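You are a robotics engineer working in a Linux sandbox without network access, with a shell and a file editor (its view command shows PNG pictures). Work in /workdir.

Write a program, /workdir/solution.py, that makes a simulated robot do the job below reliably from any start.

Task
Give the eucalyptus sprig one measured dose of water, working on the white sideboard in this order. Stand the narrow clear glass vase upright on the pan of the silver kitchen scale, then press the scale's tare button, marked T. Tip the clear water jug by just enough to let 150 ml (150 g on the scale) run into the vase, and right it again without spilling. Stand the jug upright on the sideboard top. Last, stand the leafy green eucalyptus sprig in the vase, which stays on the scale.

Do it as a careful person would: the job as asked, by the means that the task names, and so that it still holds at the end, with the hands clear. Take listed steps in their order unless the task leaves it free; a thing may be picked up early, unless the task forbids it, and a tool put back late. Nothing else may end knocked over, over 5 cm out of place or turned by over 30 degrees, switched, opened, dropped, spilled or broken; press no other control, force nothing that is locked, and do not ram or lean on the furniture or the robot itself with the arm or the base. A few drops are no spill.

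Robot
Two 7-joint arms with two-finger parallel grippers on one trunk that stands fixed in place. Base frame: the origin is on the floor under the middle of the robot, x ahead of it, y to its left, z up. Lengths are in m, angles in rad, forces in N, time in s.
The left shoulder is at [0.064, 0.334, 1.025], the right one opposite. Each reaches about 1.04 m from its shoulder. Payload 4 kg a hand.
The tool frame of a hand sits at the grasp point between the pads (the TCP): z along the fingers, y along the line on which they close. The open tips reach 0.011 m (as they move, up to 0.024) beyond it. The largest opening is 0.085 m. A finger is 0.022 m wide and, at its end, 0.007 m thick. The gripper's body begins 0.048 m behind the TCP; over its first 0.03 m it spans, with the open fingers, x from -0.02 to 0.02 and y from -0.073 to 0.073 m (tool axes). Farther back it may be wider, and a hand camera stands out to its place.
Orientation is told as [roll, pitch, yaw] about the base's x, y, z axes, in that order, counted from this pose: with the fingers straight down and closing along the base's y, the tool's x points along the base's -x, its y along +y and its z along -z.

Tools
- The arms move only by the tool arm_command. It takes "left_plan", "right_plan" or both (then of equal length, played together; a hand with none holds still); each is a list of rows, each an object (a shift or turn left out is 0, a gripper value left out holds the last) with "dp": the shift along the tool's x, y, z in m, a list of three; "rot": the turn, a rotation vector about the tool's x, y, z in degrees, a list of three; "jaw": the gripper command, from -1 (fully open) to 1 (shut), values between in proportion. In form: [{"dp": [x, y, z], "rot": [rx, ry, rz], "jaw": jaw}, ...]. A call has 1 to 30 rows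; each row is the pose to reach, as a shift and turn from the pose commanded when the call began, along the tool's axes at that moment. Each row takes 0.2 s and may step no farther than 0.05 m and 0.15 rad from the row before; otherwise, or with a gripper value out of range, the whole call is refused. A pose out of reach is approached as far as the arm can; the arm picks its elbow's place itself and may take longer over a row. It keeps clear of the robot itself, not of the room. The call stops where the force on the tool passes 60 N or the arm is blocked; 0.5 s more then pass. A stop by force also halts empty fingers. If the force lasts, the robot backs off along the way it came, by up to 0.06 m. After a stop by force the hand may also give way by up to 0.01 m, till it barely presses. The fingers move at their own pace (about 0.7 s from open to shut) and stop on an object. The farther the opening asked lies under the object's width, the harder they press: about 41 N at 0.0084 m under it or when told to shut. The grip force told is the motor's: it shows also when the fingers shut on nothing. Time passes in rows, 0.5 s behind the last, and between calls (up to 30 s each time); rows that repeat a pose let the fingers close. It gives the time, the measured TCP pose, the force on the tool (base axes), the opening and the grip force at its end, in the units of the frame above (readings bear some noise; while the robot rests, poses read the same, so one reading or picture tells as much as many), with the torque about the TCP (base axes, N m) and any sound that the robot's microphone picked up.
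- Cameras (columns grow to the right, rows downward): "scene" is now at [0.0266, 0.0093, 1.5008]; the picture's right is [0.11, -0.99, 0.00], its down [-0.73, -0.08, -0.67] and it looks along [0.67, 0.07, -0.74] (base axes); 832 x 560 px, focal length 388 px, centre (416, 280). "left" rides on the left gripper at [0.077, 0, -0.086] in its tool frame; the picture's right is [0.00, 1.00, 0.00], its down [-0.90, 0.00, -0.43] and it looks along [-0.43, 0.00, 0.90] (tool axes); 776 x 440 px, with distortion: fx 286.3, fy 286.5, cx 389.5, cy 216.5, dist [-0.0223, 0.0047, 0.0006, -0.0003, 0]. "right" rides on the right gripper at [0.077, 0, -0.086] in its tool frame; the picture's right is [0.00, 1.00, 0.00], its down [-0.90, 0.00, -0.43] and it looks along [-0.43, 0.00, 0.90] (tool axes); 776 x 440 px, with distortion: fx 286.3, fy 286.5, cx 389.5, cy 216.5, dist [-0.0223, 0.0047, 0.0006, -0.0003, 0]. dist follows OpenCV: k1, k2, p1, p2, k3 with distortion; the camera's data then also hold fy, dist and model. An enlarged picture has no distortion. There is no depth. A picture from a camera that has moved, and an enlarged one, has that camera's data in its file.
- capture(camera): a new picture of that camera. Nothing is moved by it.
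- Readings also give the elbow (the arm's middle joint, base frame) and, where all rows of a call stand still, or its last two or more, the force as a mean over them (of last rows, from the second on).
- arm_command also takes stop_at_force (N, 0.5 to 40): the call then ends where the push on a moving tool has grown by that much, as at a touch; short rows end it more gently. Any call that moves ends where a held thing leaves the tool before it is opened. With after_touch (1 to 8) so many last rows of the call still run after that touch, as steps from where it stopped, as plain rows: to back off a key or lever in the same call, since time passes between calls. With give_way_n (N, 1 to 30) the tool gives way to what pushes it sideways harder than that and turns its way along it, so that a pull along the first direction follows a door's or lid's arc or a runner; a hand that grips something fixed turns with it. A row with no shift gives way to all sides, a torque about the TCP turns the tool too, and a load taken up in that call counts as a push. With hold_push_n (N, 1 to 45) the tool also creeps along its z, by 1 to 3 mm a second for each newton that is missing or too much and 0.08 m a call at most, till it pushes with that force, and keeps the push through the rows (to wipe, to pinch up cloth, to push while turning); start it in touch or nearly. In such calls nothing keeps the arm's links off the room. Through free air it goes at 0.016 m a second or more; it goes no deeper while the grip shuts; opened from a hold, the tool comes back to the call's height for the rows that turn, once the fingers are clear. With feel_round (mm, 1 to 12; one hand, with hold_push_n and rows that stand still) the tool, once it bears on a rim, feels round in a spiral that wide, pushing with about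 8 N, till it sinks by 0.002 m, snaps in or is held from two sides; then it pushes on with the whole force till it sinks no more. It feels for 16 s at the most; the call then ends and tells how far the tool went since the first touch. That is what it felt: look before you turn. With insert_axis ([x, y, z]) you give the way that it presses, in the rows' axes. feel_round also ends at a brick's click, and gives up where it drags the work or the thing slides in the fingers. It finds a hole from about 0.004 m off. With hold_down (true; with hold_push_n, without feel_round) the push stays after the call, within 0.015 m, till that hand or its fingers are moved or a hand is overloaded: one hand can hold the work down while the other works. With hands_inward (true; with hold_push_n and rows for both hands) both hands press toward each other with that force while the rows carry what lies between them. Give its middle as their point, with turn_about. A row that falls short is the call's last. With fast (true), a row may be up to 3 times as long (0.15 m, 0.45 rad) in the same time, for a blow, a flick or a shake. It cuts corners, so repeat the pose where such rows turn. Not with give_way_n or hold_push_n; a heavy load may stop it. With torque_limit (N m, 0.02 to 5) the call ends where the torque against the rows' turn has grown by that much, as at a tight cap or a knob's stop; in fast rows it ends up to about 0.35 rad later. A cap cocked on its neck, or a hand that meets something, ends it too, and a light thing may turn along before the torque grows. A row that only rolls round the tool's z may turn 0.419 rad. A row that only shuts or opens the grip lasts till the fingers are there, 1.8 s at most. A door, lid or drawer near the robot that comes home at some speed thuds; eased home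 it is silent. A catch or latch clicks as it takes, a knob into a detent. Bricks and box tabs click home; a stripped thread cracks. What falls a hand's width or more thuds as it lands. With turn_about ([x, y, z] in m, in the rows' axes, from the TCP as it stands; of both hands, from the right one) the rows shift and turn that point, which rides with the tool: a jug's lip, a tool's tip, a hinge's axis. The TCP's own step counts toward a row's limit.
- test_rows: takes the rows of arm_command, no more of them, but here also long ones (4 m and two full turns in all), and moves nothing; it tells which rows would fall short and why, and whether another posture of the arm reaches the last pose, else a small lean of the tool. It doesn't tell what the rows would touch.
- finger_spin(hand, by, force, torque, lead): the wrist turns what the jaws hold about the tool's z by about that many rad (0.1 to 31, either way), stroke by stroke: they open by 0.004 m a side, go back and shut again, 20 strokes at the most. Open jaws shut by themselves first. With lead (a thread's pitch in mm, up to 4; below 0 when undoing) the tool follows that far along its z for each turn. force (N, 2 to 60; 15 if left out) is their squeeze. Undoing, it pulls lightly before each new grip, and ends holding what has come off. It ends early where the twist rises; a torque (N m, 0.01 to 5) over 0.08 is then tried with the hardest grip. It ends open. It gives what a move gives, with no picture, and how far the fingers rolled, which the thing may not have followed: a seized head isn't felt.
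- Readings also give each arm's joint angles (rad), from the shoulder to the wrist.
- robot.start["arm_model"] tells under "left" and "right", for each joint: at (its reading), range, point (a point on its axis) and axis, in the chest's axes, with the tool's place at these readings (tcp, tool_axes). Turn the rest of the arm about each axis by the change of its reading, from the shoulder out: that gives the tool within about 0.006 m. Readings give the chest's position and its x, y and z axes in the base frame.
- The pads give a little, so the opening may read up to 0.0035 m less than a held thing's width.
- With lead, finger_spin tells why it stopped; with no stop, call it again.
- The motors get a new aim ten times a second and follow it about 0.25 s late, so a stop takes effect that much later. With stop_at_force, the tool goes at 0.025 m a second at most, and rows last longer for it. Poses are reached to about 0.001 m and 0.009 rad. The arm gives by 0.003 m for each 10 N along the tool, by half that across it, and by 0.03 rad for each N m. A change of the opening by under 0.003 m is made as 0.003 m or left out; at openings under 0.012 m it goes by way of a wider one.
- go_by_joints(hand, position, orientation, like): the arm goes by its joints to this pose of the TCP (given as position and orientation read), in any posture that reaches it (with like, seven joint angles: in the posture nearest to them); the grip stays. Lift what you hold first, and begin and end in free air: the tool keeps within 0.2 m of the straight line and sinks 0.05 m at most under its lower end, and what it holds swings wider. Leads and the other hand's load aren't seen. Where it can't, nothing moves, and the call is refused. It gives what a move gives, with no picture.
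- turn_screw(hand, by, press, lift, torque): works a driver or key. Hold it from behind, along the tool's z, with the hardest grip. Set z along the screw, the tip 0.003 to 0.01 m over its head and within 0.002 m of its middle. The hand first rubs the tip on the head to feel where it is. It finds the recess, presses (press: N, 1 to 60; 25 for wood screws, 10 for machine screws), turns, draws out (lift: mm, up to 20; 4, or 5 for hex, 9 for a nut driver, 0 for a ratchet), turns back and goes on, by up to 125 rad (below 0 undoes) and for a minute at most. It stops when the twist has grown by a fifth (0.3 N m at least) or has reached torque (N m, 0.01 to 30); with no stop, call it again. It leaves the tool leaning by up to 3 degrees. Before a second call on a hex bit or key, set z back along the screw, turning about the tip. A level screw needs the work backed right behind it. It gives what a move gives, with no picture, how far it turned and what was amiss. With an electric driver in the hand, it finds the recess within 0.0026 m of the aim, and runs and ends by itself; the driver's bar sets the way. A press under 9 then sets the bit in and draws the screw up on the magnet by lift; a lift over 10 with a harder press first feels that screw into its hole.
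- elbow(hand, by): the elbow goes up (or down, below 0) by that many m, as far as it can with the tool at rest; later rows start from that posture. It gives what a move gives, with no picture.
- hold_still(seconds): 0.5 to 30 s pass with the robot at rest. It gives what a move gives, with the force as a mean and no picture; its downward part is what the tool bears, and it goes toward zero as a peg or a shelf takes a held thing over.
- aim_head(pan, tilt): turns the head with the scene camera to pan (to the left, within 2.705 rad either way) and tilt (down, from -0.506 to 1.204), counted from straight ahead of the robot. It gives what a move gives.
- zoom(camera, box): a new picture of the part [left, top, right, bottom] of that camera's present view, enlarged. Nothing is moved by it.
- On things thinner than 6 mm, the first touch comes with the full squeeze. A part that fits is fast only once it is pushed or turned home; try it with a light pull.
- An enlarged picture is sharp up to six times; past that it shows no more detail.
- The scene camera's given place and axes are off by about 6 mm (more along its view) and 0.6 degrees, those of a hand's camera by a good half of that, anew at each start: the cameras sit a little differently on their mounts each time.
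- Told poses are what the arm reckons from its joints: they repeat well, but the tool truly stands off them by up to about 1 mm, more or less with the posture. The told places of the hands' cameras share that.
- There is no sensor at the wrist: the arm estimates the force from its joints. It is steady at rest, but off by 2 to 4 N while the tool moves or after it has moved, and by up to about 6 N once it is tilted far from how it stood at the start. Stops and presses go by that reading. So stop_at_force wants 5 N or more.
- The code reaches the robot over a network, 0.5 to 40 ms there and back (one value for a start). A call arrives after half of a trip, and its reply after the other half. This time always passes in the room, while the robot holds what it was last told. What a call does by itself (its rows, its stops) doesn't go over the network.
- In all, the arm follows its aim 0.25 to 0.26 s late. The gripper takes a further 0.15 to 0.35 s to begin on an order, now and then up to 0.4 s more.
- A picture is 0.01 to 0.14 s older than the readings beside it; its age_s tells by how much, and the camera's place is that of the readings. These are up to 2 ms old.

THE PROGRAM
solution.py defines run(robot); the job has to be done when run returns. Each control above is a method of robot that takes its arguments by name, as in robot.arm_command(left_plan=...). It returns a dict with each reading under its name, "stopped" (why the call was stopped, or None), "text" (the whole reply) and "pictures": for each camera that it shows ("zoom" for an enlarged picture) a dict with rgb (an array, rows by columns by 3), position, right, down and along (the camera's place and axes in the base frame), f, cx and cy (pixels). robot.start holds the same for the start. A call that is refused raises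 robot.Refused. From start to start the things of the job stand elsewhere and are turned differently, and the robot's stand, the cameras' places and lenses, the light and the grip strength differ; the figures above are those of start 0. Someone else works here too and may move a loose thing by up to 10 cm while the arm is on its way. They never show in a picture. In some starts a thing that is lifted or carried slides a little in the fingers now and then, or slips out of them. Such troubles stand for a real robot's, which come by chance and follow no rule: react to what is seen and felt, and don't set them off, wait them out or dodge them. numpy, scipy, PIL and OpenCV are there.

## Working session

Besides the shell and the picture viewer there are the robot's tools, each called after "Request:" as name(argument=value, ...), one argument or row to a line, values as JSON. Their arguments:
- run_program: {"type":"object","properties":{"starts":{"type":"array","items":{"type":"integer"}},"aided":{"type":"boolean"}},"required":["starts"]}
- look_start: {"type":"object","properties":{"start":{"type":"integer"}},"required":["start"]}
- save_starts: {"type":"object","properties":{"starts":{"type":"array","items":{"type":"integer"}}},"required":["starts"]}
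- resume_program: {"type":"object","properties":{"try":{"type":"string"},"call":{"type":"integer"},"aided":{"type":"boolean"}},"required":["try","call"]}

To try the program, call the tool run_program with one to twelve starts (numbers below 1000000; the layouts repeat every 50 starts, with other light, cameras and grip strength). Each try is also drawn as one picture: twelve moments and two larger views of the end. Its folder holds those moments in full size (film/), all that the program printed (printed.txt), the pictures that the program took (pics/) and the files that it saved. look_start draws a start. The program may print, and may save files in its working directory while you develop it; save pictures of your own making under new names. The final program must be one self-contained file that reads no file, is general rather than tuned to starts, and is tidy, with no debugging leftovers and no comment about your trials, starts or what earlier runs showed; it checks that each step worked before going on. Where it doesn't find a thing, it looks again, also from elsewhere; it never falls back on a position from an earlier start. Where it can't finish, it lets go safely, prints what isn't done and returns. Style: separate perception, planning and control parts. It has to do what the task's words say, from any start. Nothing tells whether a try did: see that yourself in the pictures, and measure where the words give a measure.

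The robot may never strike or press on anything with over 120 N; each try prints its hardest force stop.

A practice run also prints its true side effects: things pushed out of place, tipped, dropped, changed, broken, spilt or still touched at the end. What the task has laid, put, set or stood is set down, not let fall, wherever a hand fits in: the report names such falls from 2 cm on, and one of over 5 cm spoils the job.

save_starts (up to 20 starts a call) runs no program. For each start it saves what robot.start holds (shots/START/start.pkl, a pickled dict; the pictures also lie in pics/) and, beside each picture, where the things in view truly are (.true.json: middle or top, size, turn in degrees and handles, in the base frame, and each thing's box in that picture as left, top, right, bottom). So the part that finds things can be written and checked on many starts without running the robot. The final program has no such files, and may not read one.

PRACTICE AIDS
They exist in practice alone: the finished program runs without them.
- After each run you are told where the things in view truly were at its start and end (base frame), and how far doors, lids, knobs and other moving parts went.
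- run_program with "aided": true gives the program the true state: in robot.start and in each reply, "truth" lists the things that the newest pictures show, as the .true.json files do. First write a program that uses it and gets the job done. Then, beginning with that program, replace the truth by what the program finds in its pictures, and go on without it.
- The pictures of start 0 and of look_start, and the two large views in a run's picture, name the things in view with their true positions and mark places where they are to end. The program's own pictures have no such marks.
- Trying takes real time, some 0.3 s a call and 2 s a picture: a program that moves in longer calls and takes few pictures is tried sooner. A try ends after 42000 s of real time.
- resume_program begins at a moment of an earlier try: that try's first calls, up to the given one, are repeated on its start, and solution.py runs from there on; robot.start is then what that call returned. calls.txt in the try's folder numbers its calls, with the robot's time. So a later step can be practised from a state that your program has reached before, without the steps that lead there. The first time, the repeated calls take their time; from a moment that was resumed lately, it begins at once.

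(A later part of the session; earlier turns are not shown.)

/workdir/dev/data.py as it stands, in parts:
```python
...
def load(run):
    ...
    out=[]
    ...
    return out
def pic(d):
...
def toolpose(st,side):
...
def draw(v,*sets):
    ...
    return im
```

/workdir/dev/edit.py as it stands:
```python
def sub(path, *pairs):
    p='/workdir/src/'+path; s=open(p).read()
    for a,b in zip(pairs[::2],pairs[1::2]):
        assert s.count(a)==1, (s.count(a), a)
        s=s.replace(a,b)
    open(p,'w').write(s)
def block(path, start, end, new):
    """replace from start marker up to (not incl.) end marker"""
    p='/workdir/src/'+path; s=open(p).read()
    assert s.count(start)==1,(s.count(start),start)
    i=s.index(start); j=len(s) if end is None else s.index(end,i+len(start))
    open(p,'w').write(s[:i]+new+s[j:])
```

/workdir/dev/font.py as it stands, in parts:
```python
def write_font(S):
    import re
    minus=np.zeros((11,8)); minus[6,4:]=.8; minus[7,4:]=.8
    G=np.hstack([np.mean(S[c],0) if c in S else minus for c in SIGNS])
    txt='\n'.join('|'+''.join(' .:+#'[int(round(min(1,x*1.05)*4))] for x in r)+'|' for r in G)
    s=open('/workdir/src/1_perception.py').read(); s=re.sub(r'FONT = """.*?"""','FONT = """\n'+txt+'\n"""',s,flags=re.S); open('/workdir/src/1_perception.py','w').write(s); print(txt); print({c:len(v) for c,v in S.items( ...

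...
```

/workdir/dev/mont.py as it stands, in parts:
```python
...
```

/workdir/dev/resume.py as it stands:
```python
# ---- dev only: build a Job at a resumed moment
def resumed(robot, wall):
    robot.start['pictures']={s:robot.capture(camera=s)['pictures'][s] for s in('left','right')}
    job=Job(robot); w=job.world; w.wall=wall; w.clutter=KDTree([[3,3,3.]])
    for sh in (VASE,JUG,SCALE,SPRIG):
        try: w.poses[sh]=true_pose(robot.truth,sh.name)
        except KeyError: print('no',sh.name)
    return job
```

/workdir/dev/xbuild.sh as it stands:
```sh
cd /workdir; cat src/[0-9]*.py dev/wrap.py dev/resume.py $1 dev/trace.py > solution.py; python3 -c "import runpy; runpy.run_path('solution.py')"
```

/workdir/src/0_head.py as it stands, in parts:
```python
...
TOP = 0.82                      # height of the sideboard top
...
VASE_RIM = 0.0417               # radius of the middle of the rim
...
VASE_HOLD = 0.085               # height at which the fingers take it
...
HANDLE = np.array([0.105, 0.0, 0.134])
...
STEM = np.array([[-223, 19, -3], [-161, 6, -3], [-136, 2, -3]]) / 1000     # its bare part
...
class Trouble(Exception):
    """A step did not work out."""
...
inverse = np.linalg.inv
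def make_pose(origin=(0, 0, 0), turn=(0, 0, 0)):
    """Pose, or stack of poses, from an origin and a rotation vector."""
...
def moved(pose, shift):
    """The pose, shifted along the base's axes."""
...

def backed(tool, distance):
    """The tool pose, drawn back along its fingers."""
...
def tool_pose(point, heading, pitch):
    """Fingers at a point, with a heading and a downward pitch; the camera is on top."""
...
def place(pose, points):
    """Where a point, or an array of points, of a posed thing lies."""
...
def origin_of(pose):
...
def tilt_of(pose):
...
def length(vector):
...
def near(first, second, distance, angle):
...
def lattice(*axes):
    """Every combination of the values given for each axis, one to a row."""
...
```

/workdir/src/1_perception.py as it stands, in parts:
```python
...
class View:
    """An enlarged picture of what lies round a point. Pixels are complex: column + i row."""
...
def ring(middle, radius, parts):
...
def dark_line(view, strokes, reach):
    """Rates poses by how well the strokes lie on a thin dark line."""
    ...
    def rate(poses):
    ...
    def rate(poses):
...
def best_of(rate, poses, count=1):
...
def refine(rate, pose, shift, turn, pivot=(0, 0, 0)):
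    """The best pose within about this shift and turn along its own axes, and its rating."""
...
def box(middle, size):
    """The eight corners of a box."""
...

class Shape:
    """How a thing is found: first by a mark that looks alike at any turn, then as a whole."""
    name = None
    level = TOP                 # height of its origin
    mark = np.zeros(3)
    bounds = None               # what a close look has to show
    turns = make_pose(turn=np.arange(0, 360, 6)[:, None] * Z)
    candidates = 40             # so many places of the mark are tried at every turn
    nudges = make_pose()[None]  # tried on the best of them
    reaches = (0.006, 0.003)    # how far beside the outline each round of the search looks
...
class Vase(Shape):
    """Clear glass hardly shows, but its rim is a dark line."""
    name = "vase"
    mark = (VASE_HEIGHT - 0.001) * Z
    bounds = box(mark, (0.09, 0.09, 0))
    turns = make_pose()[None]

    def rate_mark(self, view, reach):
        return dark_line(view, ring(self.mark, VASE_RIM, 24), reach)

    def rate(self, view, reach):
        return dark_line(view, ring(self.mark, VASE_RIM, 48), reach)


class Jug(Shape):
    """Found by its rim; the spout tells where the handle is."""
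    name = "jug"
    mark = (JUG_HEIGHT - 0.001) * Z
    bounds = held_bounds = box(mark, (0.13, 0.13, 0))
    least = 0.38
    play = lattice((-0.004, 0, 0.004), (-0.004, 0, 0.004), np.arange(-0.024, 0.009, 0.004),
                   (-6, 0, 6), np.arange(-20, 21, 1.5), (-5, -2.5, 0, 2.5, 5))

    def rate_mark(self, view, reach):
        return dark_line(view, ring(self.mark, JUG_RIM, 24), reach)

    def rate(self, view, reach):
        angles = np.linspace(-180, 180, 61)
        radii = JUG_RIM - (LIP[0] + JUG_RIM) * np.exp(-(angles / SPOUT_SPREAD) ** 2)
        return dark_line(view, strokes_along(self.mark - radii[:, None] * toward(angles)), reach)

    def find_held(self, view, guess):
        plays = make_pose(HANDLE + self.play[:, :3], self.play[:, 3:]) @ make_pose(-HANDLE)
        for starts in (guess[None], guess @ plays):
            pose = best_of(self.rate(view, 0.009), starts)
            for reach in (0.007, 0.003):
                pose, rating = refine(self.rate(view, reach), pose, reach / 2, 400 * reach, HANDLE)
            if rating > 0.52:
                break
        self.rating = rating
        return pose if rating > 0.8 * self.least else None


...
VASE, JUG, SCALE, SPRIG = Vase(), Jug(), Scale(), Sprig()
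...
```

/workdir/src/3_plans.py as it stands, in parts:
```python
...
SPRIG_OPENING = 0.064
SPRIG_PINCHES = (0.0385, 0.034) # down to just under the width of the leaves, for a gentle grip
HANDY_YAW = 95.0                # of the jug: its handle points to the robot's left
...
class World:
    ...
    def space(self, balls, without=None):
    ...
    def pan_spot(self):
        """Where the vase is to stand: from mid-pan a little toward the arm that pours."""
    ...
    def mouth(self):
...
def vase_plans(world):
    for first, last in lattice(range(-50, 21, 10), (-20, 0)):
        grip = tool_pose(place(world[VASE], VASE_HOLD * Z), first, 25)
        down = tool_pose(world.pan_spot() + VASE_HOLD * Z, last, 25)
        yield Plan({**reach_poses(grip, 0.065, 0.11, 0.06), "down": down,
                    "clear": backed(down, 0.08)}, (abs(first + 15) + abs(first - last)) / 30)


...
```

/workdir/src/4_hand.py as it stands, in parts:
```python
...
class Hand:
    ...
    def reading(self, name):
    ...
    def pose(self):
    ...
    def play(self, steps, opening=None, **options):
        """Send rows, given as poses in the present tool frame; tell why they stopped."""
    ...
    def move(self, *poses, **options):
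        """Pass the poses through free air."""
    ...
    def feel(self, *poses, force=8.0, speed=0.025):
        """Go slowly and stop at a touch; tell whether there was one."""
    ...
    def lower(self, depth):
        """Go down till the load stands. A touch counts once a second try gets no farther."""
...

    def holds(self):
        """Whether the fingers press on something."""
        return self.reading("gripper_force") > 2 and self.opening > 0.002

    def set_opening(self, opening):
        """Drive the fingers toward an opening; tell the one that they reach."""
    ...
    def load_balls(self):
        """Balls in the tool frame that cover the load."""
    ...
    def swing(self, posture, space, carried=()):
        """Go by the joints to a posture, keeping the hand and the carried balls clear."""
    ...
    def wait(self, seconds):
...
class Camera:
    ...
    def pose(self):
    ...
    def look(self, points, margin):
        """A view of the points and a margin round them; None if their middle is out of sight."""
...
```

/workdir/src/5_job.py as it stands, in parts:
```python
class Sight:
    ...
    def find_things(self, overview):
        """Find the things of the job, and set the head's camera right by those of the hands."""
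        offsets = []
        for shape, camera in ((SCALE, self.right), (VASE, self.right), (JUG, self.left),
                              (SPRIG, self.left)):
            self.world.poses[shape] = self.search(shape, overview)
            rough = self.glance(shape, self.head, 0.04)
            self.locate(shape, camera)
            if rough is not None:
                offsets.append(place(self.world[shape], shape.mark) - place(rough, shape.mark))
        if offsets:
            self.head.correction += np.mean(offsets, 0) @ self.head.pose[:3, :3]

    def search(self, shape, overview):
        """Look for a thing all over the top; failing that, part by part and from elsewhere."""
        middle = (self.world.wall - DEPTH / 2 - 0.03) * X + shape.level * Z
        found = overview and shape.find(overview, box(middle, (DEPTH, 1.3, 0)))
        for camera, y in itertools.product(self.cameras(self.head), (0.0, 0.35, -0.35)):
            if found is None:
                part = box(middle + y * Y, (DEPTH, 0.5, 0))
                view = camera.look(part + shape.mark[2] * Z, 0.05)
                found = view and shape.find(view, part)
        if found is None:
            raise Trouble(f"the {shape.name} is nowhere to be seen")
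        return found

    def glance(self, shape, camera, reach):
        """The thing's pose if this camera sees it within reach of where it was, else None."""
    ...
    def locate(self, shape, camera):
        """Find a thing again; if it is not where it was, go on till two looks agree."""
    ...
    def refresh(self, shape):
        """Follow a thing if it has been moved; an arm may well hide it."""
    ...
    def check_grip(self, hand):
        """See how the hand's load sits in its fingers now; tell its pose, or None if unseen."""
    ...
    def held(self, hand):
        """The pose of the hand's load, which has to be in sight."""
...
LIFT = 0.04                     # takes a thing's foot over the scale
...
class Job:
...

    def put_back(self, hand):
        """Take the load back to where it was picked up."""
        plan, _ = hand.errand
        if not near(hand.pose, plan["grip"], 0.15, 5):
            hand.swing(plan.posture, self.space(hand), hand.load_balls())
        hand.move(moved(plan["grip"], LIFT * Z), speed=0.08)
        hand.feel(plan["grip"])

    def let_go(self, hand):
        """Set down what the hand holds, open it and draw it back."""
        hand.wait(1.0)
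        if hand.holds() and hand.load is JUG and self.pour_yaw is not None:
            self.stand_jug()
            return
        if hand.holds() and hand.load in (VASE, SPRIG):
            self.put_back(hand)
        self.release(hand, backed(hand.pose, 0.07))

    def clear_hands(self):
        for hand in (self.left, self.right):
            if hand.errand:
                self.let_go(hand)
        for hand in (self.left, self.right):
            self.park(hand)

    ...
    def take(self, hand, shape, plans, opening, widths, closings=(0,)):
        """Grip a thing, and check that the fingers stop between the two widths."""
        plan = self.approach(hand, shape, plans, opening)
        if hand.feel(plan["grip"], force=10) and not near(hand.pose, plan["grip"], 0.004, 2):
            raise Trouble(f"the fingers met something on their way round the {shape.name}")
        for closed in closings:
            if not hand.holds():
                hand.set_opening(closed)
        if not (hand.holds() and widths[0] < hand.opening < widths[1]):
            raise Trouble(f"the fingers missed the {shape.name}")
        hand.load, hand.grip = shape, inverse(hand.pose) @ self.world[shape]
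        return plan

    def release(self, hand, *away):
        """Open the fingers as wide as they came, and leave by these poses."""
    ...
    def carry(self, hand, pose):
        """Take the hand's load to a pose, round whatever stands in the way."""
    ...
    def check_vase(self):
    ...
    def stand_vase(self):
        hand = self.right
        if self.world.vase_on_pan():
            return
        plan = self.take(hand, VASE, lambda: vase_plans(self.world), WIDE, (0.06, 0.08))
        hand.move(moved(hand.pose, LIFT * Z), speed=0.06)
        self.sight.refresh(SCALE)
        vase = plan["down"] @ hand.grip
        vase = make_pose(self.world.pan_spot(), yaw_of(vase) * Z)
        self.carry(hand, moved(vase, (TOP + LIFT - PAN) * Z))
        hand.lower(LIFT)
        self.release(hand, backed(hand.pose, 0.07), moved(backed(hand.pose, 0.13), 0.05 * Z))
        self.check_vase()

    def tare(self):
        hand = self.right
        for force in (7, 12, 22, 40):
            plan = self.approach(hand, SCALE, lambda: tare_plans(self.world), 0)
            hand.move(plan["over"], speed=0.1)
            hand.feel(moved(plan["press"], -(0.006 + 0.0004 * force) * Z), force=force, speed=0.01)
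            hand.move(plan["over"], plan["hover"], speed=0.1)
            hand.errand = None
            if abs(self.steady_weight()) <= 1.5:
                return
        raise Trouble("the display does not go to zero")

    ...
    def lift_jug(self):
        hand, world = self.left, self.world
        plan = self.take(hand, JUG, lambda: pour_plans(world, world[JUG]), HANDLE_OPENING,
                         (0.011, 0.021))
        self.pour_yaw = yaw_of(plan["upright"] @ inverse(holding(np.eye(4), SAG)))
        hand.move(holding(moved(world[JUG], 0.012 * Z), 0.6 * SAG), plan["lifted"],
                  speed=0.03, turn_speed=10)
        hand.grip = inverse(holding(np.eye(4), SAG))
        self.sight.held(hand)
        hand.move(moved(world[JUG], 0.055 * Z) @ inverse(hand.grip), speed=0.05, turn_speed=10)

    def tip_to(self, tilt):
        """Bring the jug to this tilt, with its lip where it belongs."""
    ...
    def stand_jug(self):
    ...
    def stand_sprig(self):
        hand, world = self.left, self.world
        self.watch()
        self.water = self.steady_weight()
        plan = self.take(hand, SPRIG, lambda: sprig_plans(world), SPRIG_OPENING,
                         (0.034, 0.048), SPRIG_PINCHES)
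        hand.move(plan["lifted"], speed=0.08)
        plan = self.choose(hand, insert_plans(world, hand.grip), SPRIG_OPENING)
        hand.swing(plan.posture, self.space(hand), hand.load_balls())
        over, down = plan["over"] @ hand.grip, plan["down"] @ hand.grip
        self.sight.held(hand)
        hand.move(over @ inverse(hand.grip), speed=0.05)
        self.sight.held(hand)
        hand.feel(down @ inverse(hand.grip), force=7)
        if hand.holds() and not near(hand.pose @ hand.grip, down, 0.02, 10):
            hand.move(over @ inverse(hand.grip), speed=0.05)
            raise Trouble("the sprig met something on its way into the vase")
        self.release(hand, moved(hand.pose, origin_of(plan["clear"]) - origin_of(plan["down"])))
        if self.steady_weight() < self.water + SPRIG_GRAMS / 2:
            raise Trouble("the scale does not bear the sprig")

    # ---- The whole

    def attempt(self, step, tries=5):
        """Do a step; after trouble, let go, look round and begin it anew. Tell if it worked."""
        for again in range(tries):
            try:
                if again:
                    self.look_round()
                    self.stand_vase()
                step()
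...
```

```bash
cd /workdir && grep -B12 -A14 '^!!' runs/029_start15/log.txt | grep -v ' zoom ' | sed -E 's/q=\[[^]]*\]//; s/real.*//; s/vase.*\| jug/jug/' | cut -c1-210; echo; grep -E 'glance (scale|vase)|^!!|^##|survey wall' runs/029_start22/log.txt | head -34 | cut -c1-100; python3 dev/sum.py 029 | grep -E '^ (w|sprig|jug)|==' | sed -E 's/^ w .*(( [0-9]+){12})$/\1/' | cut -c1-230
```

```text
  > glance sprig left 0.02 None r=0.32
  > glance sprig scene 0.02 [855, 395, 827] y5 t0.0 r=0.55
314 t=243.7 arm_command {'left_plan': 13, 'stop_at_force': 10} p=[0.8524, 0.3942, 0.8459]   w=0.0643 g=0.1 F=[1.2, 0.9, -0.3]   
      jug [0.79, 0.218, 0.925] y114.0 t0 | sprig [0.767, 0.393, 0.828] y-7.0 t0
315 t=245.0 arm_command {'left_plan': 1} p=[0.8524, 0.3941, 0.8459]   w=0.0384 g=0.1 F=[1.2, 1.0, -0.3]   
      jug [0.79, 0.218, 0.925] y114.0 t0 | sprig [0.767, 0.393, 0.828] y-7.0 t0
316 t=250.5 arm_command {'left_plan': 1} p=[0.8524, 0.3941, 0.8459]   w=0.0372 g=3.7 F=[1.2, 1.0, -0.2]   
      jug [0.79, 0.218, 0.925] y114.0 t0 | sprig [0.767, 0.393, 0.828] y-7.0 t0
317 t=252.6 arm_command {'left_plan': 11} p=[0.8265, 0.392, 0.9269]   w=0.0336 g=0.0 F=[0.4, 0.6, -1.3]  stopped in row 7 (left hand): the held thing left the tool; the commanded pose is now the measured one 
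      jug [0.79, 0.218, 0.925] y114.0 t0 | sprig [0.76, 0.395, 0.828] y-15.0 t0
!! stand_sprig: Trouble('the left hand did not get through: stopped in row 7 (left hand): the held thing left the tool; the commanded pose is now the measured one')
## look_round call 317
## let_go call 317
318 t=254.1 hold_still {'seconds': 1.0} p=[0.8265, 0.3923, 0.9268]   w=0.0336 g=0.1 F=[1.5, -0.8, -0.6]   
      jug [0.79, 0.218, 0.925] y114.0 t0 | sprig [0.76, 0.395, 0.828] y-15.0 t0
319 t=255.2 arm_command {'left_plan': 1} p=[0.8265, 0.3923, 0.9268]   w=0.0648 g=0.1 F=[1.5, -0.8, -0.7]   
      jug [0.79, 0.218, 0.925] y114.0 t0 | sprig [0.76, 0.395, 0.828] y-15.0 t0
320 t=257.9 arm_command {'left_plan': 7} p=[0.8045, 0.3904, 0.9927]   w=0.0648 g=0.1 F=[2.0, 1.5, -1.5]   
      jug [0.79, 0.218, 0.925] y114.0 t0 | sprig [0.76, 0.395, 0.828] y-15.0 t0
321 t=261.9 go_by_joints {'hand': 'left'} p=[0.4559, 0.4726, 1.2111]  [-0.35, -0.3, 0.0, 1.9, 0.0, 0.7, 0.0] w=0.0648 g=0.1 F=[2.1, 0.0, -0.4]   
      jug [0.79, 0.218, 0.925] y114.0 t0 | sprig [0.76, 0.395, 0.828] y-15.0 t0
322 t=262.9 hold_still {'seconds': 0.5} p=[0.4563, 0.4724, 1.2111]   w=0.0648 g=0.1 F=[2.2, -0.1, -0.5]   
      jug [0.79, 0.218, 0.925] y114.0 t0 | sprig [0.76, 0.395, 0.828] y-15.0 t0
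323 t=264.1 arm_command {'left_plan': 1} p=[0.4563, 0.4724, 1.2111]   w=0.0852 g=0.1 F=[2.2, -0.1, -0.5]   
      jug [0.79, 0.218, 0.925] y114.0 t0 | sprig [0.76, 0.395, 0.828] y-15.0 t0

## look_round call 2
  > glance scale scene 0.04 [739, -24, 838] y0 t0.0 r=0.55
  > glance scale right 0.03 [738, -29, 838] y0 t0.0 r=0.53
  > glance scale right 0.03 [738, -29, 838] y0 t0.0 r=0.53
  > glance vase scene 0.04 [648, -220, 820] y0 t0.0 r=0.64
  > glance vase right 0.03 [640, -222, 820] y0 t0.0 r=0.78
  > glance vase right 0.03 [640, -222, 820] y0 t0.0 r=0.77
  > survey wall 1.033 [ 3.   1.7 -2.1] [-1.5  0.8  8.1] [-0.1  0.5 -2.3]
## stand_vase call 28
  > glance vase right 0.03 [640, -224, 820] y0 t0.0 r=0.51
  > glance vase right 0.02 [640, -224, 820] y0 t0.0 r=0.42
  > glance scale scene 0.02 [737, -28, 838] y0 t0.0 r=0.55
  > glance scale right 0.03 [738, -29, 838] y0 t0.0 r=0.58
  > glance vase right 0.03 [698, -12, 838] y0 t0.0 r=0.77
  > glance vase right 0.03 [698, -12, 838] y0 t0.0 r=0.76
!! stand_vase: Trouble('the vase does not stand on the pan')
## look_round call 47
  > glance scale scene 0.04 [736, -28, 838] y0 t0.0 r=0.55
  > glance scale right 0.03 [738, -30, 838] y0 t0.0 r=0.53
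  > glance scale right 0.03 [738, -29, 838] y0 t0.0 r=0.53
  > glance vase scene 0.04 [704, -9, 838] y0 t0.0 r=0.78
  > glance vase right 0.03 None r=0.78
  > glance vase right 0.14 None r=0.78
  > glance vase scene 0.03 [703, -9, 838] y0 t0.0 r=0.78
  > glance vase scene 0.03 [703, -9, 838] y0 t0.0 r=0.78
  > survey wall 1.030 [ 3.6  1.2 -1.4] [-1.6  0.8  8.2] [-0.3  0.4 -2.4]
## stand_vase call 70
  > glance vase right 0.03 [698, -12, 838] y0 t0.0 r=0.71
  > glance vase right 0.03 [698, -12, 838] y0 t0.0 r=0.71
  > glance vase right 0.02 [698, -12, 838] y0 t0.0 r=0.56
  > glance scale scene 0.02 None r=0.02
  > glance scale right 0.02 None r=0.02
  > glance scale left 0.02 [737, -26, 838] y0 t0.0 r=0.48
  > glance scale right 0.03 [738, -29, 838] y0 t0.0 r=0.58
===== 029_start14
 136 143 141 142 144 146 148 149 150 151 152 160
 jug n=63 none=0 rmin=0.56 inhand [ -2 -15  -9 -10 -24 -10] [ 4 -4 -3 -1  0 -3] lip [-2 10 19 61] [ 3 15 28 82]
 sprig 0.72 end-mouth [-4. 1. 37.] inhand [ 2. -0. 17.] [-221. -19. 17.]; sprig 0.71 end-mouth [-1. 0. 35.] inhand [ 2. -0. 17.] [-221. -19. 16.]; z ['1.078', '0.991', '0.98', '0.98', '0.98']
===== 029_start15
 141 143 146 148 149 150 147 148 149 151 153 161
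 jug n=68 none=0 rmin=0.58 inhand [  1 -10  -4  -7 -26  -5] [ 4  4  3 -1  1  7] lip [-5  9 19 61] [ 0 15 28 79]
 sprig 0.74 end-mouth [22. -8. 32.] inhand [-7. 1. 19.] [-226. -17. -23.]; sprig 0.72 end-mouth [-1. -1. 32.] inhand [-9. 1. 19.] [-228. -17. -24.]; z ['1.082', '0.998', '0.987', '0.987', '0.987']
===== 029_start18
 140 137 139 140 142 144 147 148 150 151 152 160
 jug n=73 none=0 rmin=0.59 inhand [ -2 -17 -11  -5 -25 -11] [ 4 -1 -2  0  4 -5] lip [-5  8 19 61] [ 0 14 24 81]
 sprig 0.75 end-mouth [18. -5. 32.] inhand [-4. 0. 17.] [-226. -20. 38.]; sprig 0.73 end-mouth [-2. -2. 32.] inhand [-7. 0. 18.] [-229. -20. 38.]; z ['1.082', '0.998', '0.984', '0.984', '0.984']
===== 029_start20
 139 142 144 145 143 144 145 147 148 150 152 160
 jug n=58 none=0 rmin=0.5 inhand [  0 -12  -4  -7 -12 -10] [15 10  1  0 -2 -2] lip [-8  8 19 60] [-3 14 26 81]
 sprig 0.72 end-mouth [-0. 1. 39.] inhand [ 3. 0. 16.] [-220. -18. 19.]; sprig 0.72 end-mouth [-2. -2. 34.] inhand [ 2. 0. 16.] [-221. -18. 18.]; z ['1.078', '0.992', '0.983', '0.983', '0.983']
===== 029_start22
 140 141 142 144 145 147 148 149 150 153 155 163
 jug n=63 none=0 rmin=0.56 inhand [ -4 -13  -4 -15 -29 -10] [ 5 -3  3 -3 -3 -6] lip [-3 10 20 60] [ 3 15 27 82]
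 sprig 0.72 end-mouth [ 3. -2. 31.] inhand [-4. 0. 17.] [-227. -19. 24.]; sprig 0.73 end-mouth [ 1. -0. 36.] inhand [-3. 0. 17.] [-226. -19. 24.]; z ['1.084', '0.994', '0.985', '0.985', '0.985']
===== 029_start23
 132 135 137 139 140 143 146 147 149 150 148 156
 jug n=58 none=0 rmin=0.63 inhand [  0 -12  -6  -4 -22  -6] [ 4 -2  0 -1  0 -2] lip [-2  9 19 61] [ 1 15 27 81]
 sprig 0.72 end-mouth [ 5. -1. 30.] inhand [-5. -0. 18.] [-227. -19. 25.]; sprig 0.73 end-mouth [-1. -1. 35.] inhand [-5. -0. 18.] [-228. -19. 26.]; z ['1.086', '0.999', '0.987', '0.987', '0.987']
===== 029_start24
 136 137 138 141 143 141 144 146 148 150 151 159
 jug n=62 none=0 rmin=0.57 inhand [ -1 -15  -7  -6 -24  -5] [ 3  0 -1 -1  1  0] lip [-4 10 20 62] [ 1 14 26 81]
 sprig 0.71 end-mouth [ 3. -2. 28.] inhand [-7. 0. 17.] [-230. -18. 23.]; sprig 0.72 end-mouth [-0. -0. 34.] inhand [-8. 0. 17.] [-231. -18. 22.]; z ['1.085', '0.998', '0.987', '0.987', '0.987']
===== 029_start25
 132 134 136 137 140 143 145 148 150 152 149 157
 jug n=54 none=0 rmin=0.59 inhand [ -2 -21  -5 -18 -17 -10] [ 3 -6  0 -2 -1 -5] lip [-1 10 19 60] [ 5 15 26 80]
 sprig 0.70 end-mouth [-1. 1. 41.] inhand [ 6. 0. 17.] [-217. -17. 19.]; sprig 0.68 end-mouth [ 1. -0. 36.] inhand [ 7. 0. 17.] [-216. -17. 19.]; z ['1.073', '0.987', '0.984', '0.984', '0.984']
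```

```bash
cd /workdir && for r in 029_start22 026_start9; do awk '/## stand_vase/{f=1} /## tare|^!!/{if(f) exit} f' runs/$r/log.txt | grep -v -E ' zoom |hold_still' | sed -E 's/real.*//; s/\| jug.*//; s/; the commanded.*//' | tr '\n' '~' | sed 's/~      vase/ V/g' | tr '~' '\n' | sed -E "s/arm_command|'//g; s/0\./\./g; s/,//g" | cut -c1-230; done
```

```text
## stand_vase call 28
29 t=26.8  {right_plan: 1} p=[.4554 -.4732 1.211] q=[-.35 -.3 .0 1.9 .0 .7 -.0]  w=.0851 g=.1 F=[-.1 3.3 .2]    V [.639 -.224 .9] y84.0 t0 
  > plan ([down clear] 1.2 [.83 .4 .02 2.2 -1.46 -.99 .6])
30 t=3.6 go_by_joints {hand: right} p=[.518 -.11 1.4365] q=[.24 -.26 -.23 1.94 -.45 -.25 .16] [.25 -.26 -.23 1.94 -.49 -.26 .2] w=.0851 g=.1 F=[.4 .9 1.6]    V [.639 -.224 .9] y84.0 t0 
31 t=34.1 go_by_joints {hand: right} p=[.5459 -.1877 1.0112] q=[.82 .4 .01 2.2 -1.46 -.99 .59] [.83 .4 .02 2.2 -1.46 -.99 .6] w=.0851 g=.1 F=[-.2 1.4 1.1]    V [.639 -.224 .9] y84.0 t0  V [.639 -.224 .9] y84.0 t0 
  > glance vase right .03 [640 -224 820] y0 t.0 r=.51
34 t=37.2  {right_plan: 7} p=[.5852 -.2048 .9316] q=[.73 .64 .04 2.21 -1.2 -.98 .29]  w=.0851 g=.1 F=[-.3 1.6 3.6]    V [.639 -.224 .9] y84.0 t0 
  > glance vase right .02 [640 -224 820] y0 t.0 r=.42
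36 t=4.8  {right_plan: 15 stop_at_force: 10} p=[.6398 -.2243 .9056] q=[.62 .73 .09 2.11 -1.06 -.91 .26]  w=.0851 g=.0 F=[-1.4 2.8 -.8]    V [.639 -.224 .9] y84.0 t0 
37 t=42.7  {right_plan: 1} p=[.6397 -.2242 .9058] q=[.62 .73 .09 2.11 -1.06 -.91 .26]  w=.0695 g=32.4 F=[-1.4 2.7 -.1]    V [.639 -.224 .9] y84.0 t0 
38 t=44.9  {right_plan: 6} p=[.6397 -.2237 .9455] q=[.64 .63 .1 2.1 -1.13 -.86 .39]  w=.0715 g=32.1 F=[-.4 .8 -3.5]    V [.631 -.221 .927] y84.0 t15 
  > glance scale scene .02 [737 -28 838] y0 t.0 r=.55
40 t=48.8  {right_plan: 16} p=[.7239 -.0213 .9455] q=[.8 .91 .03 1.38 -1.67 -.96 .99]  w=.0715 g=32.2 F=[-.2 -.4 -3.1]    V [.716 -.018 .928] y84.0 t15 
41 t=5.4  {right_plan: 19 stop_at_force: 5.5} p=[.7243 -.0214 .9419] q=[.8 .92 .03 1.38 -1.66 -.95 .97]  w=.0715 g=32.4 F=[-.6 1.2 .4]  stopped in row 5 (right hand): the force on the tool changed by as much as was asked V [.716 -
42 t=51.8  {right_plan: 18 stop_at_force: 5.5} p=[.7242 -.0212 .9419] q=[.8 .92 .02 1.38 -1.67 -.96 .98]  w=.0715 g=32.3 F=[.2 1.6 .2]  stopped in row 4 (right hand): the force on the tool changed by as much as was asked V [.716 -
43 t=53.0  {right_plan: 1} p=[.7238 -.0207 .9424] q=[.8 .92 .02 1.38 -1.67 -.96 .98]  w=.0851 g=.1 F=[-1.0 2.6 1.5]    V [.713 -.016 .923] y85.0 t13 
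44 t=56.1  {right_plan: 13} p=[.6138 .0185 1.0471] q=[.96 .69 -.06 1.46 -1.82 -1.18 1.1]  w=.0851 g=.1 F=[-1.5 1.0 .8]    V [.697 -.011 .918] y85.0 t0 
  > glance scale right .03 [738 -29 838] y0 t.0 r=.58
  > glance vase right .03 [698 -12 838] y0 t.0 r=.77
  > glance vase right .03 [698 -12 838] y0 t.0 r=.76
## stand_vase call 29
30 t=26.1  {right_plan: 1} p=[.4554 -.4727 1.2115] q=[-.36 -.3 -.01 1.9 -.01 .7 .0]  w=.0851 g=.1 F=[-.3 -.5 .9]    V [.579 -.213 .9] y93.0 t0 
  > plan ([down clear] 2.0 [.73 .5 -.38 2.08 -1.74 -1.37 .61])
31 t=3.1 go_by_joints {hand: right} p=[.5247 -.1345 1.4707] q=[.22 -.25 -.24 1.93 -.52 -.39 .19] [.24 -.25 -.23 1.93 -.54 -.4 .21] w=.0851 g=.1 F=[1.1 -.8 2.7]    V [.579 -.213 .9] y93.0 t0 
32 t=34.3 go_by_joints {hand: right} p=[.4926 -.1613 1.0108] q=[.74 .5 -.38 2.08 -1.74 -1.37 .6] [.73 .5 -.38 2.08 -1.74 -1.37 .61] w=.0851 g=.0 F=[-.6 -.9 1.8]    V [.579 -.213 .9] y93.0 t0  V [.579 -.213 .9] y93.0 t0 
  > glance vase right .03 [580 -214 820] y0 t.0 r=.60
35 t=37.3  {right_plan: 7} p=[.5282 -.1841 .9319] q=[.69 .68 -.29 2.13 -1.55 -1.29 .39]  w=.0851 g=.0 F=[.0 -.6 1.8]    V [.579 -.213 .9] y93.0 t0 
  > glance vase right .02 [579 -212 820] y0 t.0 r=.40
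37 t=41.0  {right_plan: 16 stop_at_force: 10} p=[.5794 -.2141 .9048] q=[.59 .76 -.22 2.1 -1.39 -1.21 .35]  w=.0851 g=.0 F=[-.8 .4 1.6]    V [.579 -.213 .9] y93.0 t0 
38 t=42.6  {right_plan: 1} p=[.5789 -.2132 .9054] q=[.59 .76 -.22 2.1 -1.39 -1.21 .35]  w=.0707 g=31.8 F=[-.4 .6 1.3]    V [.579 -.214 .9] y93.0 t0 
39 t=44.4  {right_plan: 6} p=[.5792 -.2139 .9459] q=[.58 .65 -.23 2.09 -1.45 -1.18 .48]  w=.07 g=28.7 F=[-.8 -1.3 -3.8]    V [.581 -.215 .941] y98.0 t1 
  > glance scale scene .02 [715 -46 838] y-1 t.0 r=.54
41 t=48.1  {right_plan: 16} p=[.6937 -.0359 .9446] q=[.66 .88 -.25 1.5 -1.49 -1.13 .88]  w=.07 g=28.5 F=[-1.5 -2.4 -3.2]    V [.696 -.037 .94] y107.0 t1 
42 t=51.2  {right_plan: 19 stop_at_force: 5.5} p=[.6944 -.0354 .923] q=[.67 .92 -.24 1.51 -1.47 -1.13 .84]  w=.07 g=29.2 F=[-.8 -.5 .5]  stopped in row 13 (right hand): the force on the tool changed by as much as was asked V [.697
43 t=52.6  {right_plan: 10 stop_at_force: 5.5} p=[.6935 -.0354 .9229] q=[.67 .92 -.24 1.51 -1.47 -1.13 .83]  w=.07 g=29.2 F=[-1.0 -.5 .7]  stopped in row 4 (right hand): the force on the tool changed by as much as was asked V [.69
44 t=53.7  {right_plan: 1} p=[.6935 -.0354 .9231] q=[.67 .92 -.24 1.51 -1.47 -1.13 .83]  w=.0851 g=.1 F=[-.5 -.4 1.7]    V [.695 -.037 .918] y107.0 t0 
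45 t=56.8  {right_plan: 13} p=[.5832 .005 1.0279] q=[.83 .69 -.32 1.58 -1.67 -1.32 .95]  w=.0851 g=.0 F=[.6 .0 1.6]    V [.695 -.037 .918] y107.0 t0 
  > glance scale right .03 [728 -47 838] y0 t.0 r=.52
  > glance scale right .03 [728 -47 838] y0 t.0 r=.54
  > glance vase right .03 [697 -37 838] y0 t.0 r=.65
  > glance vase right .03 [697 -37 838] y0 t.0 r=.65
```

```bash
cd /workdir && grep -E '^  >' runs/026_start9/log.txt | head -16 | cut -c1-100; cat > /tmp/x.py <<'E'
def run(robot):
    job=resumed(robot,1.04); h=job.right
    g=h.pose@inverse(tool_pose(VASE_HOLD*Z,0,25)); robot.tag='heldvase'
    for c in (h.camera,job.sight.head,job.left.camera): c.look(place(g,VASE.bounds),.05)
E
sh dev/xbuild.sh /tmp/x.py
```

```text
  > glance scale scene 0.04 [708, -44, 838] y-1 t0.0 r=0.54
  > glance scale right 0.03 None r=0.47
  > glance scale right 0.14 None r=0.47
  > glance scale scene 0.03 [707, -44, 838] y-1 t0.0 r=0.54
  > glance vase scene 0.04 [568, -211, 820] y0 t0.0 r=0.77
  > glance vase right 0.03 [580, -211, 820] y0 t0.0 r=0.79
  > glance vase right 0.03 [580, -211, 820] y0 t0.0 r=0.80
  > glance jug scene 0.04 [758, 143, 820] y12 t0.0 r=0.76
  > glance jug left 0.03 None r=0.72
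  > glance jug left 0.14 None r=0.66
  > glance jug scene 0.03 [757, 143, 820] y12 t0.0 r=0.76
  > glance sprig scene 0.04 [582, 266, 827] y-88 t0.0 r=0.55
  > glance sprig left 0.03 [598, 262, 827] y-87 t0.0 r=0.45
  > glance sprig left 0.03 [598, 262, 827] y-87 t0.0 r=0.45
  > survey wall 0.958 [ 1.3 -3.9  4.8] [ 4.9 -0.1  0.9] [ 2.3 -2.6  7.3]
  > plan (['down', 'clear'], 2.0, [0.73, 0.5, -0.38, 2.08, -1.74, -1.37, 0.61])
```

Request:
resume_program(
  try="029_start22",
  call=40,
  aided=true,
)

```text
start 22: the program ran to its end; ended at 50 s after 6 calls; force stops 0; side effects: vase is still touched; picture: runs/030_start22/film.png
truly, at the start (base frame, m): glass vase middle [0.639, -0.224, 0.9], turned 84.0 degrees; kitchen scale pan top [0.738, -0.03, 0.838], turned -90.0 degrees; kitchen scale tare button middle [0.634, -0.085, 0.839], slid to -0.0 (shut 0.0, open 0.002); water jug middle [0.877, 0.188, 0.925], turned 46.0 degrees; sideboard top top [0.812, -0.15, 0.82], turned -90.0 degrees; eucalyptus sprig middle [0.67, 0.277, 0.828], turned 81.0 degrees
truly, at the end (base frame, m): glass vase middle [0.716, -0.018, 0.928], turned 84.0 degrees; kitchen scale pan top [0.738, -0.03, 0.838], turned -90.0 degrees; kitchen scale tare button middle [0.634, -0.085, 0.839], slid to -0.0 (shut 0.0, open 0.002); water jug middle [0.877, 0.188, 0.925], turned 46.0 degrees; eucalyptus sprig middle [0.67, 0.277, 0.828], turned 81.0 degrees; kitchen scale middle [0.72, -0.03, 0.829], turned -90.0 degrees; glue bottle middle [0.87, -0.2, 0.907], turned -100.0 degrees; top sideboard drawer middle [0.745, -0.15, 0.646], slid to 0.0 (shut 0.0, open 0.328)
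truly, parts that move: kitchen scale tare button slides from 0 (shut) to 2 (open) mm: -0 at the start, -0 to -0 on the way, -0 at the end; press wheel turns from 0 (shut) to 2400 (open) degrees: 0 at the start, 0 to 0 on the way, 0 at the end; press platen slides from 0 (shut) to 60 (open) mm: 0 at the start, 0 to 0 on the way, 0 at the end; top sideboard drawer slides from 0 (shut) to 328 (open) mm: 0 at the start, 0 to 0 on the way, 0 at the end
```

Request:
resume_program(
  try="026_start9",
  call=39,
  aided=true,
)

```text
start 9: the program ran to its end; ended at 45 s after 6 calls; force stops 0; side effects: vase is still touched; picture: runs/031_start9/film.png
truly, at the start (base frame, m): glass vase middle [0.579, -0.213, 0.9], turned 93.0 degrees; kitchen scale pan top [0.728, -0.048, 0.838], turned -90.0 degrees; kitchen scale tare button middle [0.624, -0.103, 0.839], slid to -0.0 (shut 0.0, open 0.002); water jug middle [0.798, 0.146, 0.925], turned 13.0 degrees; sideboard top top [0.762, -0.2, 0.82], turned -90.0 degrees; eucalyptus sprig middle [0.602, 0.347, 0.828], turned -99.0 degrees
truly, at the end (base frame, m): glass vase middle [0.581, -0.215, 0.94], turned 98.0 degrees; kitchen scale pan top [0.728, -0.048, 0.838], turned -90.0 degrees; kitchen scale tare button middle [0.624, -0.103, 0.839], slid to -0.0 (shut 0.0, open 0.002); water jug middle [0.798, 0.146, 0.925], turned 13.0 degrees; eucalyptus sprig middle [0.602, 0.347, 0.828], turned -99.0 degrees; kitchen scale middle [0.71, -0.048, 0.829], turned -90.0 degrees; glue bottle middle [0.86, -0.218, 0.907], turned -100.0 degrees; top sideboard drawer middle [0.694, -0.2, 0.646], slid to 0.0 (shut 0.0, open 0.328); press platen middle [0.75, -0.55, 0.925], slid to 0.0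 (shut 0.0, open 0.06); press wheel middle [0.75, -0.555, 1.114], turned to 0.0 degrees (shut 0.0, open 2400.0)
truly, parts that move: kitchen scale tare button slides from 0 (shut) to 2 (open) mm: -0 at the start, -0 to -0 on the way, -0 at the end; press wheel turns from 0 (shut) to 2400 (open) degrees: 0 at the start, 0 to 0 on the way, 0 at the end; press platen slides from 0 (shut) to 60 (open) mm: 0 at the start, 0 to 0 on the way, 0 at the end; top sideboard drawer slides from 0 (shut) to 328 (open) mm: 0 at the start, 0 to 0 on the way, 0 at the end
```

```bash
cd /workdir && cat > /tmp/a.py <<'E'
exec(open('/workdir/dev/data.py').read())
rows=[]
for run in ('030_start22','031_start9'):
    ims=[]
    for d in load('/workdir/runs/'+run):
        if d['tag']!='heldvase': continue
        g=toolpose(d['st'],'right')@inverse(tool_pose(VASE_HOLD*Z,0,25)); v=View(pic(d),place(g,VASE.mark))
        ims.append(cv2.resize(draw(v,place(g,ring(VASE.mark,VASE_RIM,24))),(620,380))); print(d['camera'])
    rows.append(np.hstack(ims[:2]))
cv2.imwrite('dev/v/w.png',np.vstack(rows))
E
python3 /tmp/a.py
```

```text
right
scene
right
scene
```

View /workdir/dev/v/w.png

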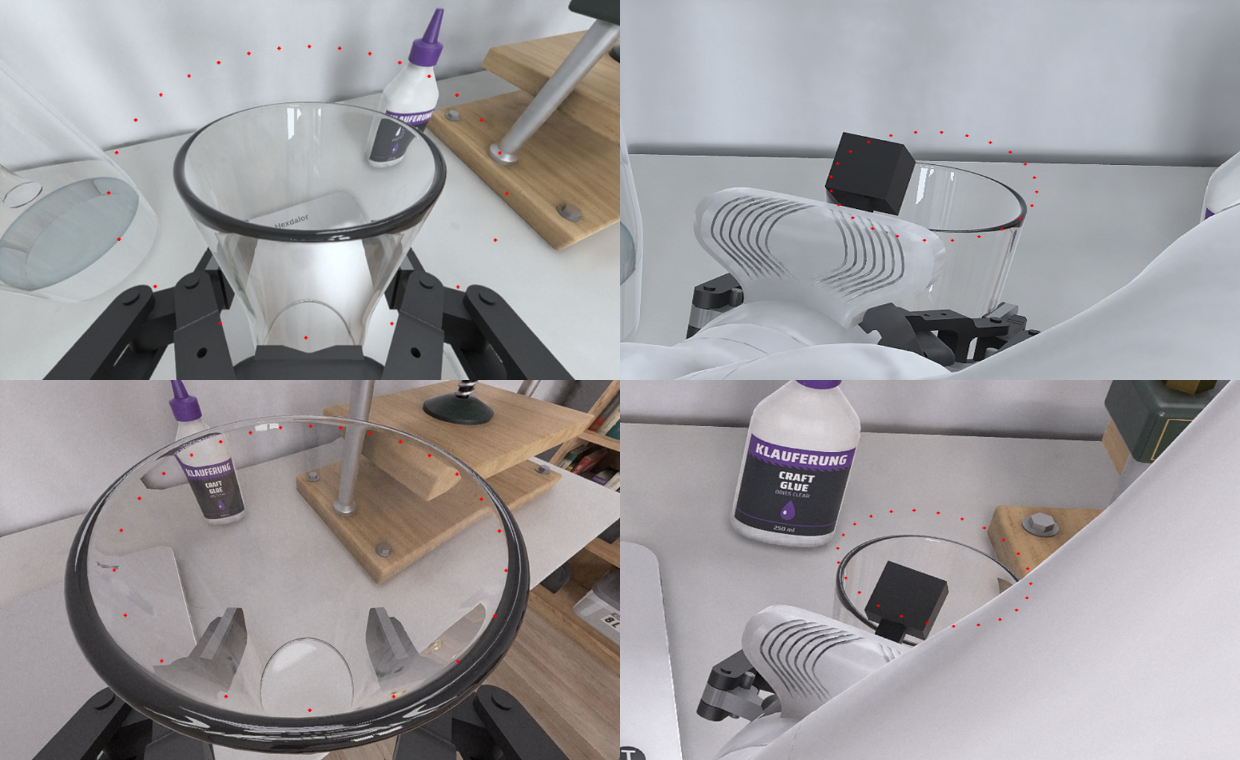

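```bash
cd /workdir && cat > /tmp/e.py <<'E'
exec(open('/workdir/dev/edit.py').read())
sub('1_perception.py','''    bounds = box(mark, (0.09, 0.09, 0))
    turns = make_pose()[None]
''','''    bounds = held_bounds = box(mark, (0.09, 0.09, 0))
    turns = make_pose()[None]
    slides = slides_about(VASE_HOLD * Z, np.arange(-0.021, 0.022, 0.003), [0],
                          np.arange(-0.036, 0.007, 0.003), [0], np.arange(-30, 31, 3), [0])
''','''        return dark_line(view, ring(self.mark, VASE_RIM, 48), reach)
''','''        return dark_line(view, ring(self.mark, VASE_RIM, 48), reach)

    def find_held(self, view, guess):
        pose = best_of(self.rate(view, 0.005), guess @ self.slides)
        for reach in (0.005, 0.003):
            pose, rating = refine(self.rate(view, reach), pose, reach / 2, 3 * Y, self.mark)
        self.rating = rating
        return pose if rating > self.least else None
''','''    play = lattice((-0.004, 0, 0.004), (-0.004, 0, 0.004), np.arange(-0.024, 0.009, 0.004),
                   (-6, 0, 6), np.arange(-20, 21, 1.5), (-5, -2.5, 0, 2.5, 5))
''','''    slides = slides_about(HANDLE, *[(-0.004, 0, 0.004)] * 2, np.arange(-0.024, 0.009, 0.004),
                          (-6, 0, 6), np.arange(-20, 21, 1.5), (-5, -2.5, 0, 2.5, 5))
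''','''        plays = make_pose(HANDLE + self.play[:, :3], self.play[:, 3:]) @ make_pose(-HANDLE)
        for starts in (guess[None], guess @ plays):''','''        for starts in (guess[None], guess @ self.slides):''',
'''class Shape:
''','''def slides_about(pivot, *axes):
    """Ways to sit in the fingers: each mix of shifts along x, y, z and turns about the pivot."""
    mixes = lattice(*axes)
    return make_pose(pivot + mixes[:, :3], mixes[:, 3:]) @ make_pose(-pivot)


class Shape:
''')
E
python3 /tmp/e.py; cat > /tmp/a.py <<'E'
exec(open('/workdir/dev/data.py').read())
for run,c in (('030_start22',(-0.1,0.5,-2.3)),('031_start9',(2.3,-2.6,7.3))):
    d=[d for d in load('/workdir/runs/'+run) if d['tag']=='heldvase'][0]
    g=toolpose(d['st'],'right')@inverse(tool_pose(VASE_HOLD*Z,0,25)); v=View(pic(d),place(g,VASE.mark),np.array(c)/1000)
    for k in range(2):
        t=time.time(); g=VASE.find_held(v,g); print(place(g,.08*Z).round(4),tilt_of(g).round(1),VASE.rating,d['truth']['glass vase']['centre'],d['truth']['glass vase']['tilt'],time.time()-t)
E
python3 /tmp/a.py
```

```text
[ 0.7173 -0.019   0.9261] 15.0 0.44399953 [0.716, -0.018, 0.928] 15 0.06890535354614258
[ 0.7173 -0.019   0.926 ] 15.0 0.4439889 [0.716, -0.018, 0.928] 15 0.06867647171020508
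[ 0.582  -0.2159  0.9397] 0.5 0.37723675 [0.581, -0.215, 0.94] 1 0.06256365776062012
[ 0.582  -0.2158  0.9397] 0.6 0.37739745 [0.581, -0.215, 0.94] 1 0.06175494194030762
```

```bash
cd /workdir && cat > /tmp/e.py <<'E'
exec(open('/workdir/dev/edit.py').read())
sub('1_perception.py','''        self.rating = rating
        return pose if rating > self.least else None
''','''        self.rating = rating
        return pose if rating > 0.7 * self.least else None
''')
sub('3_plans.py','SPRIG_PINCHES = (0.0385, 0.034) # down to just under the width of the leaves, for a gentle grip',
'SPRIG_PINCHES = (0.0385, 0.034, 0.03)   # the fingers close on the leaves no more than it takes\nVASE_GRIP = tool_pose(VASE_HOLD * Z, 0, 25)',
'''        grip = tool_pose(place(world[VASE], VASE_HOLD * Z), first, 25)
        down = tool_pose(world.pan_spot() + VASE_HOLD * Z, last, 25)
''','''        grip = make_pose(origin_of(world[VASE]), first * Z) @ VASE_GRIP
        down = make_pose(world.pan_spot(), last * Z) @ VASE_GRIP
''')
sub('4_hand.py','''    def holds(self):
        """Whether the fingers press on something."""
        return self.reading("gripper_force") > 2 and''','''    def holds(self, force=2):
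        """Whether the fingers press on something, by more than this force."""
        return self.reading("gripper_force") > force and''')
sub('5_job.py','''            if not hand.holds():
                hand.set_opening(closed)''','''            if not hand.holds(force=10):
                hand.set_opening(closed)''','(0.034, 0.048), SPRIG_PINCHES)','(0.03, 0.048), SPRIG_PINCHES)')
block('5_job.py','        offsets = []\n','    def search(self','''        eyes = {SCALE: self.right, VASE: self.right, JUG: self.left, SPRIG: self.left}
        offsets = []
        for shape, camera in eyes.items():
            self.world.poses[shape] = self.search(shape, overview)
            rough, fine = (self.glance(shape, eye, 0.04) for eye in (self.head, camera))
            if rough is not None and fine is not None:
                offsets.append(place(fine, shape.mark) - place(rough, shape.mark))
                self.world.poses[shape] = fine
        if offsets:
            self.head.correction += np.mean(offsets, 0) @ self.head.pose[:3, :3]
        for shape, camera in eyes.items():
            self.locate(shape, camera)

''')
block('5_job.py','    def put_back(self, hand):','    def clear_hands(self):','''    def let_go(self, hand):
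        """Set down what the hand holds, open it and draw it back."""
        hand.wait(1.0)
        load, (plan, _) = hand.holds() and hand.load, hand.errand
        if load is VASE:
            self.set_vase_down(plan["grip"] @ inverse(VASE_GRIP))
        elif load is JUG and self.pour_yaw is not None:
            self.stand_jug()
        else:
            if load is SPRIG:
                self.lay_sprig_back(plan)
            self.release(hand, backed(hand.pose, 0.07))

''')
block('5_job.py','        hand.move(moved(hand.pose, LIFT * Z), speed=0.06)\n','    def tare(self):','''        hand.grip = inverse(VASE_GRIP)
        vase = plan["down"] @ hand.grip
        hand.move(moved(hand.pose, LIFT * Z), speed=0.06)
        self.sight.refresh(SCALE)
        self.set_vase_down(moved(vase, self.world.pan_spot() - origin_of(vase)))
        self.check_vase()

    def set_vase_down(self, vase):
        """Carry the vase to this pose, and let go once it stands there upright."""
        hand = self.right
        self.sight.check_grip(hand)
        self.carry(hand, moved(vase, (TOP + LIFT - vase[2, 3]) * Z))
        self.sight.check_grip(hand)
        for _ in range(4):
            hand.move(moved(vase, 0.015 * Z) @ inverse(hand.grip), speed=0.05, turn_speed=15)
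            hand.lower(LIFT)
            self.sight.check_grip(hand)
            if tilt_of(hand.pose @ hand.grip) < 4:
                break
        self.release(hand, backed(hand.pose, 0.07), moved(backed(hand.pose, 0.13), 0.05 * Z))

''')
block('5_job.py','''        self.sight.held(hand)
        hand.move(over @ inverse(hand.grip), speed=0.05)
        self.sight.held(hand)
''','        hand.feel(down @','''        self.thread_stem(over)
''')
sub('5_job.py','''    # ---- The whole
''','''    def thread_stem(self, over):
        """Bring the sprig to this pose over the vase, and its stem's end just into the mouth."""
        hand = self.left
        for _ in range(4):
            self.sight.held(hand)
            hand.move(over @ inverse(hand.grip), speed=0.05)
            self.sight.held(hand)
            hand.feel(moved(over, -0.045 * Z) @ inverse(hand.grip), force=7)
            self.sight.check_grip(hand)
            if length(place(hand.pose @ hand.grip, STEM[0]) - self.world.mouth()) < 0.03:
                return
            hand.move(moved(hand.pose, 0.05 * Z), speed=0.05)
        raise Trouble("the stem does not find the vase's mouth")

    def lay_sprig_back(self, plan):
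        hand = self.left
        if not near(hand.pose, plan["grip"], 0.15, 5):
            hand.move(moved(hand.pose, 0.05 * Z), speed=0.05)
            hand.swing(plan.posture, self.space(hand), hand.load_balls())
        hand.move(moved(plan["grip"], LIFT * Z), speed=0.08)
        hand.feel(plan["grip"])

    # ---- The whole
''')
E
python3 /tmp/e.py && timeout 200 python3 dev/t_plan.py 22 && sh dev/build.sh && sed -n '/def stand_vase/,/def tare/p;/def stand_sprig/,/def thread_stem/p' src/5_job.py
```

```text
22 jug [0.86 0.17] 46 vase:1.2 tare:0.9 watch:0.7 slide[0.78 0.17] turn70 pour:1.5 rest:0.7 [0.78 0.17] 95 sprig:0.5 lean0 insert:0.9 3s
1752 solution.py
    def stand_vase(self):
        hand = self.right
        if self.world.vase_on_pan():
            return
        plan = self.take(hand, VASE, lambda: vase_plans(self.world), WIDE, (0.06, 0.08))
        hand.grip = inverse(VASE_GRIP)
        vase = plan["down"] @ hand.grip
        hand.move(moved(hand.pose, LIFT * Z), speed=0.06)
        self.sight.refresh(SCALE)
        self.set_vase_down(moved(vase, self.world.pan_spot() - origin_of(vase)))
        self.check_vase()

    def set_vase_down(self, vase):
        """Carry the vase to this pose, and let go once it stands there upright."""
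        hand = self.right
        self.sight.check_grip(hand)
        self.carry(hand, moved(vase, (TOP + LIFT - vase[2, 3]) * Z))
        self.sight.check_grip(hand)
        for _ in range(4):
            hand.move(moved(vase, 0.015 * Z) @ inverse(hand.grip), speed=0.05, turn_speed=15)
            hand.lower(LIFT)
            self.sight.check_grip(hand)
            if tilt_of(hand.pose @ hand.grip) < 4:
                break
        self.release(hand, backed(hand.pose, 0.07), moved(backed(hand.pose, 0.13), 0.05 * Z))

    def tare(self):
    def stand_sprig(self):
        hand, world = self.left, self.world
        self.watch()
        self.water = self.steady_weight()
        plan = self.take(hand, SPRIG, lambda: sprig_plans(world), SPRIG_OPENING,
                         (0.03, 0.048), SPRIG_PINCHES)
        hand.move(plan["lifted"], speed=0.08)
        plan = self.choose(hand, insert_plans(world, hand.grip), SPRIG_OPENING)
        hand.swing(plan.posture, self.space(hand), hand.load_balls())
        over, down = plan["over"] @ hand.grip, plan["down"] @ hand.grip
        self.thread_stem(over)
        hand.feel(down @ inverse(hand.grip), force=7)
        if hand.holds() and not near(hand.pose @ hand.grip, down, 0.02, 10):
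            hand.move(over @ inverse(hand.grip), speed=0.05)
            raise Trouble("the sprig met something on its way into the vase")
        self.release(hand, moved(hand.pose, origin_of(plan["clear"]) - origin_of(plan["down"])))
        if self.steady_weight() < self.water + SPRIG_GRAMS / 2:
            raise Trouble("the scale does not bear the sprig")

    def thread_stem(self, over):
```

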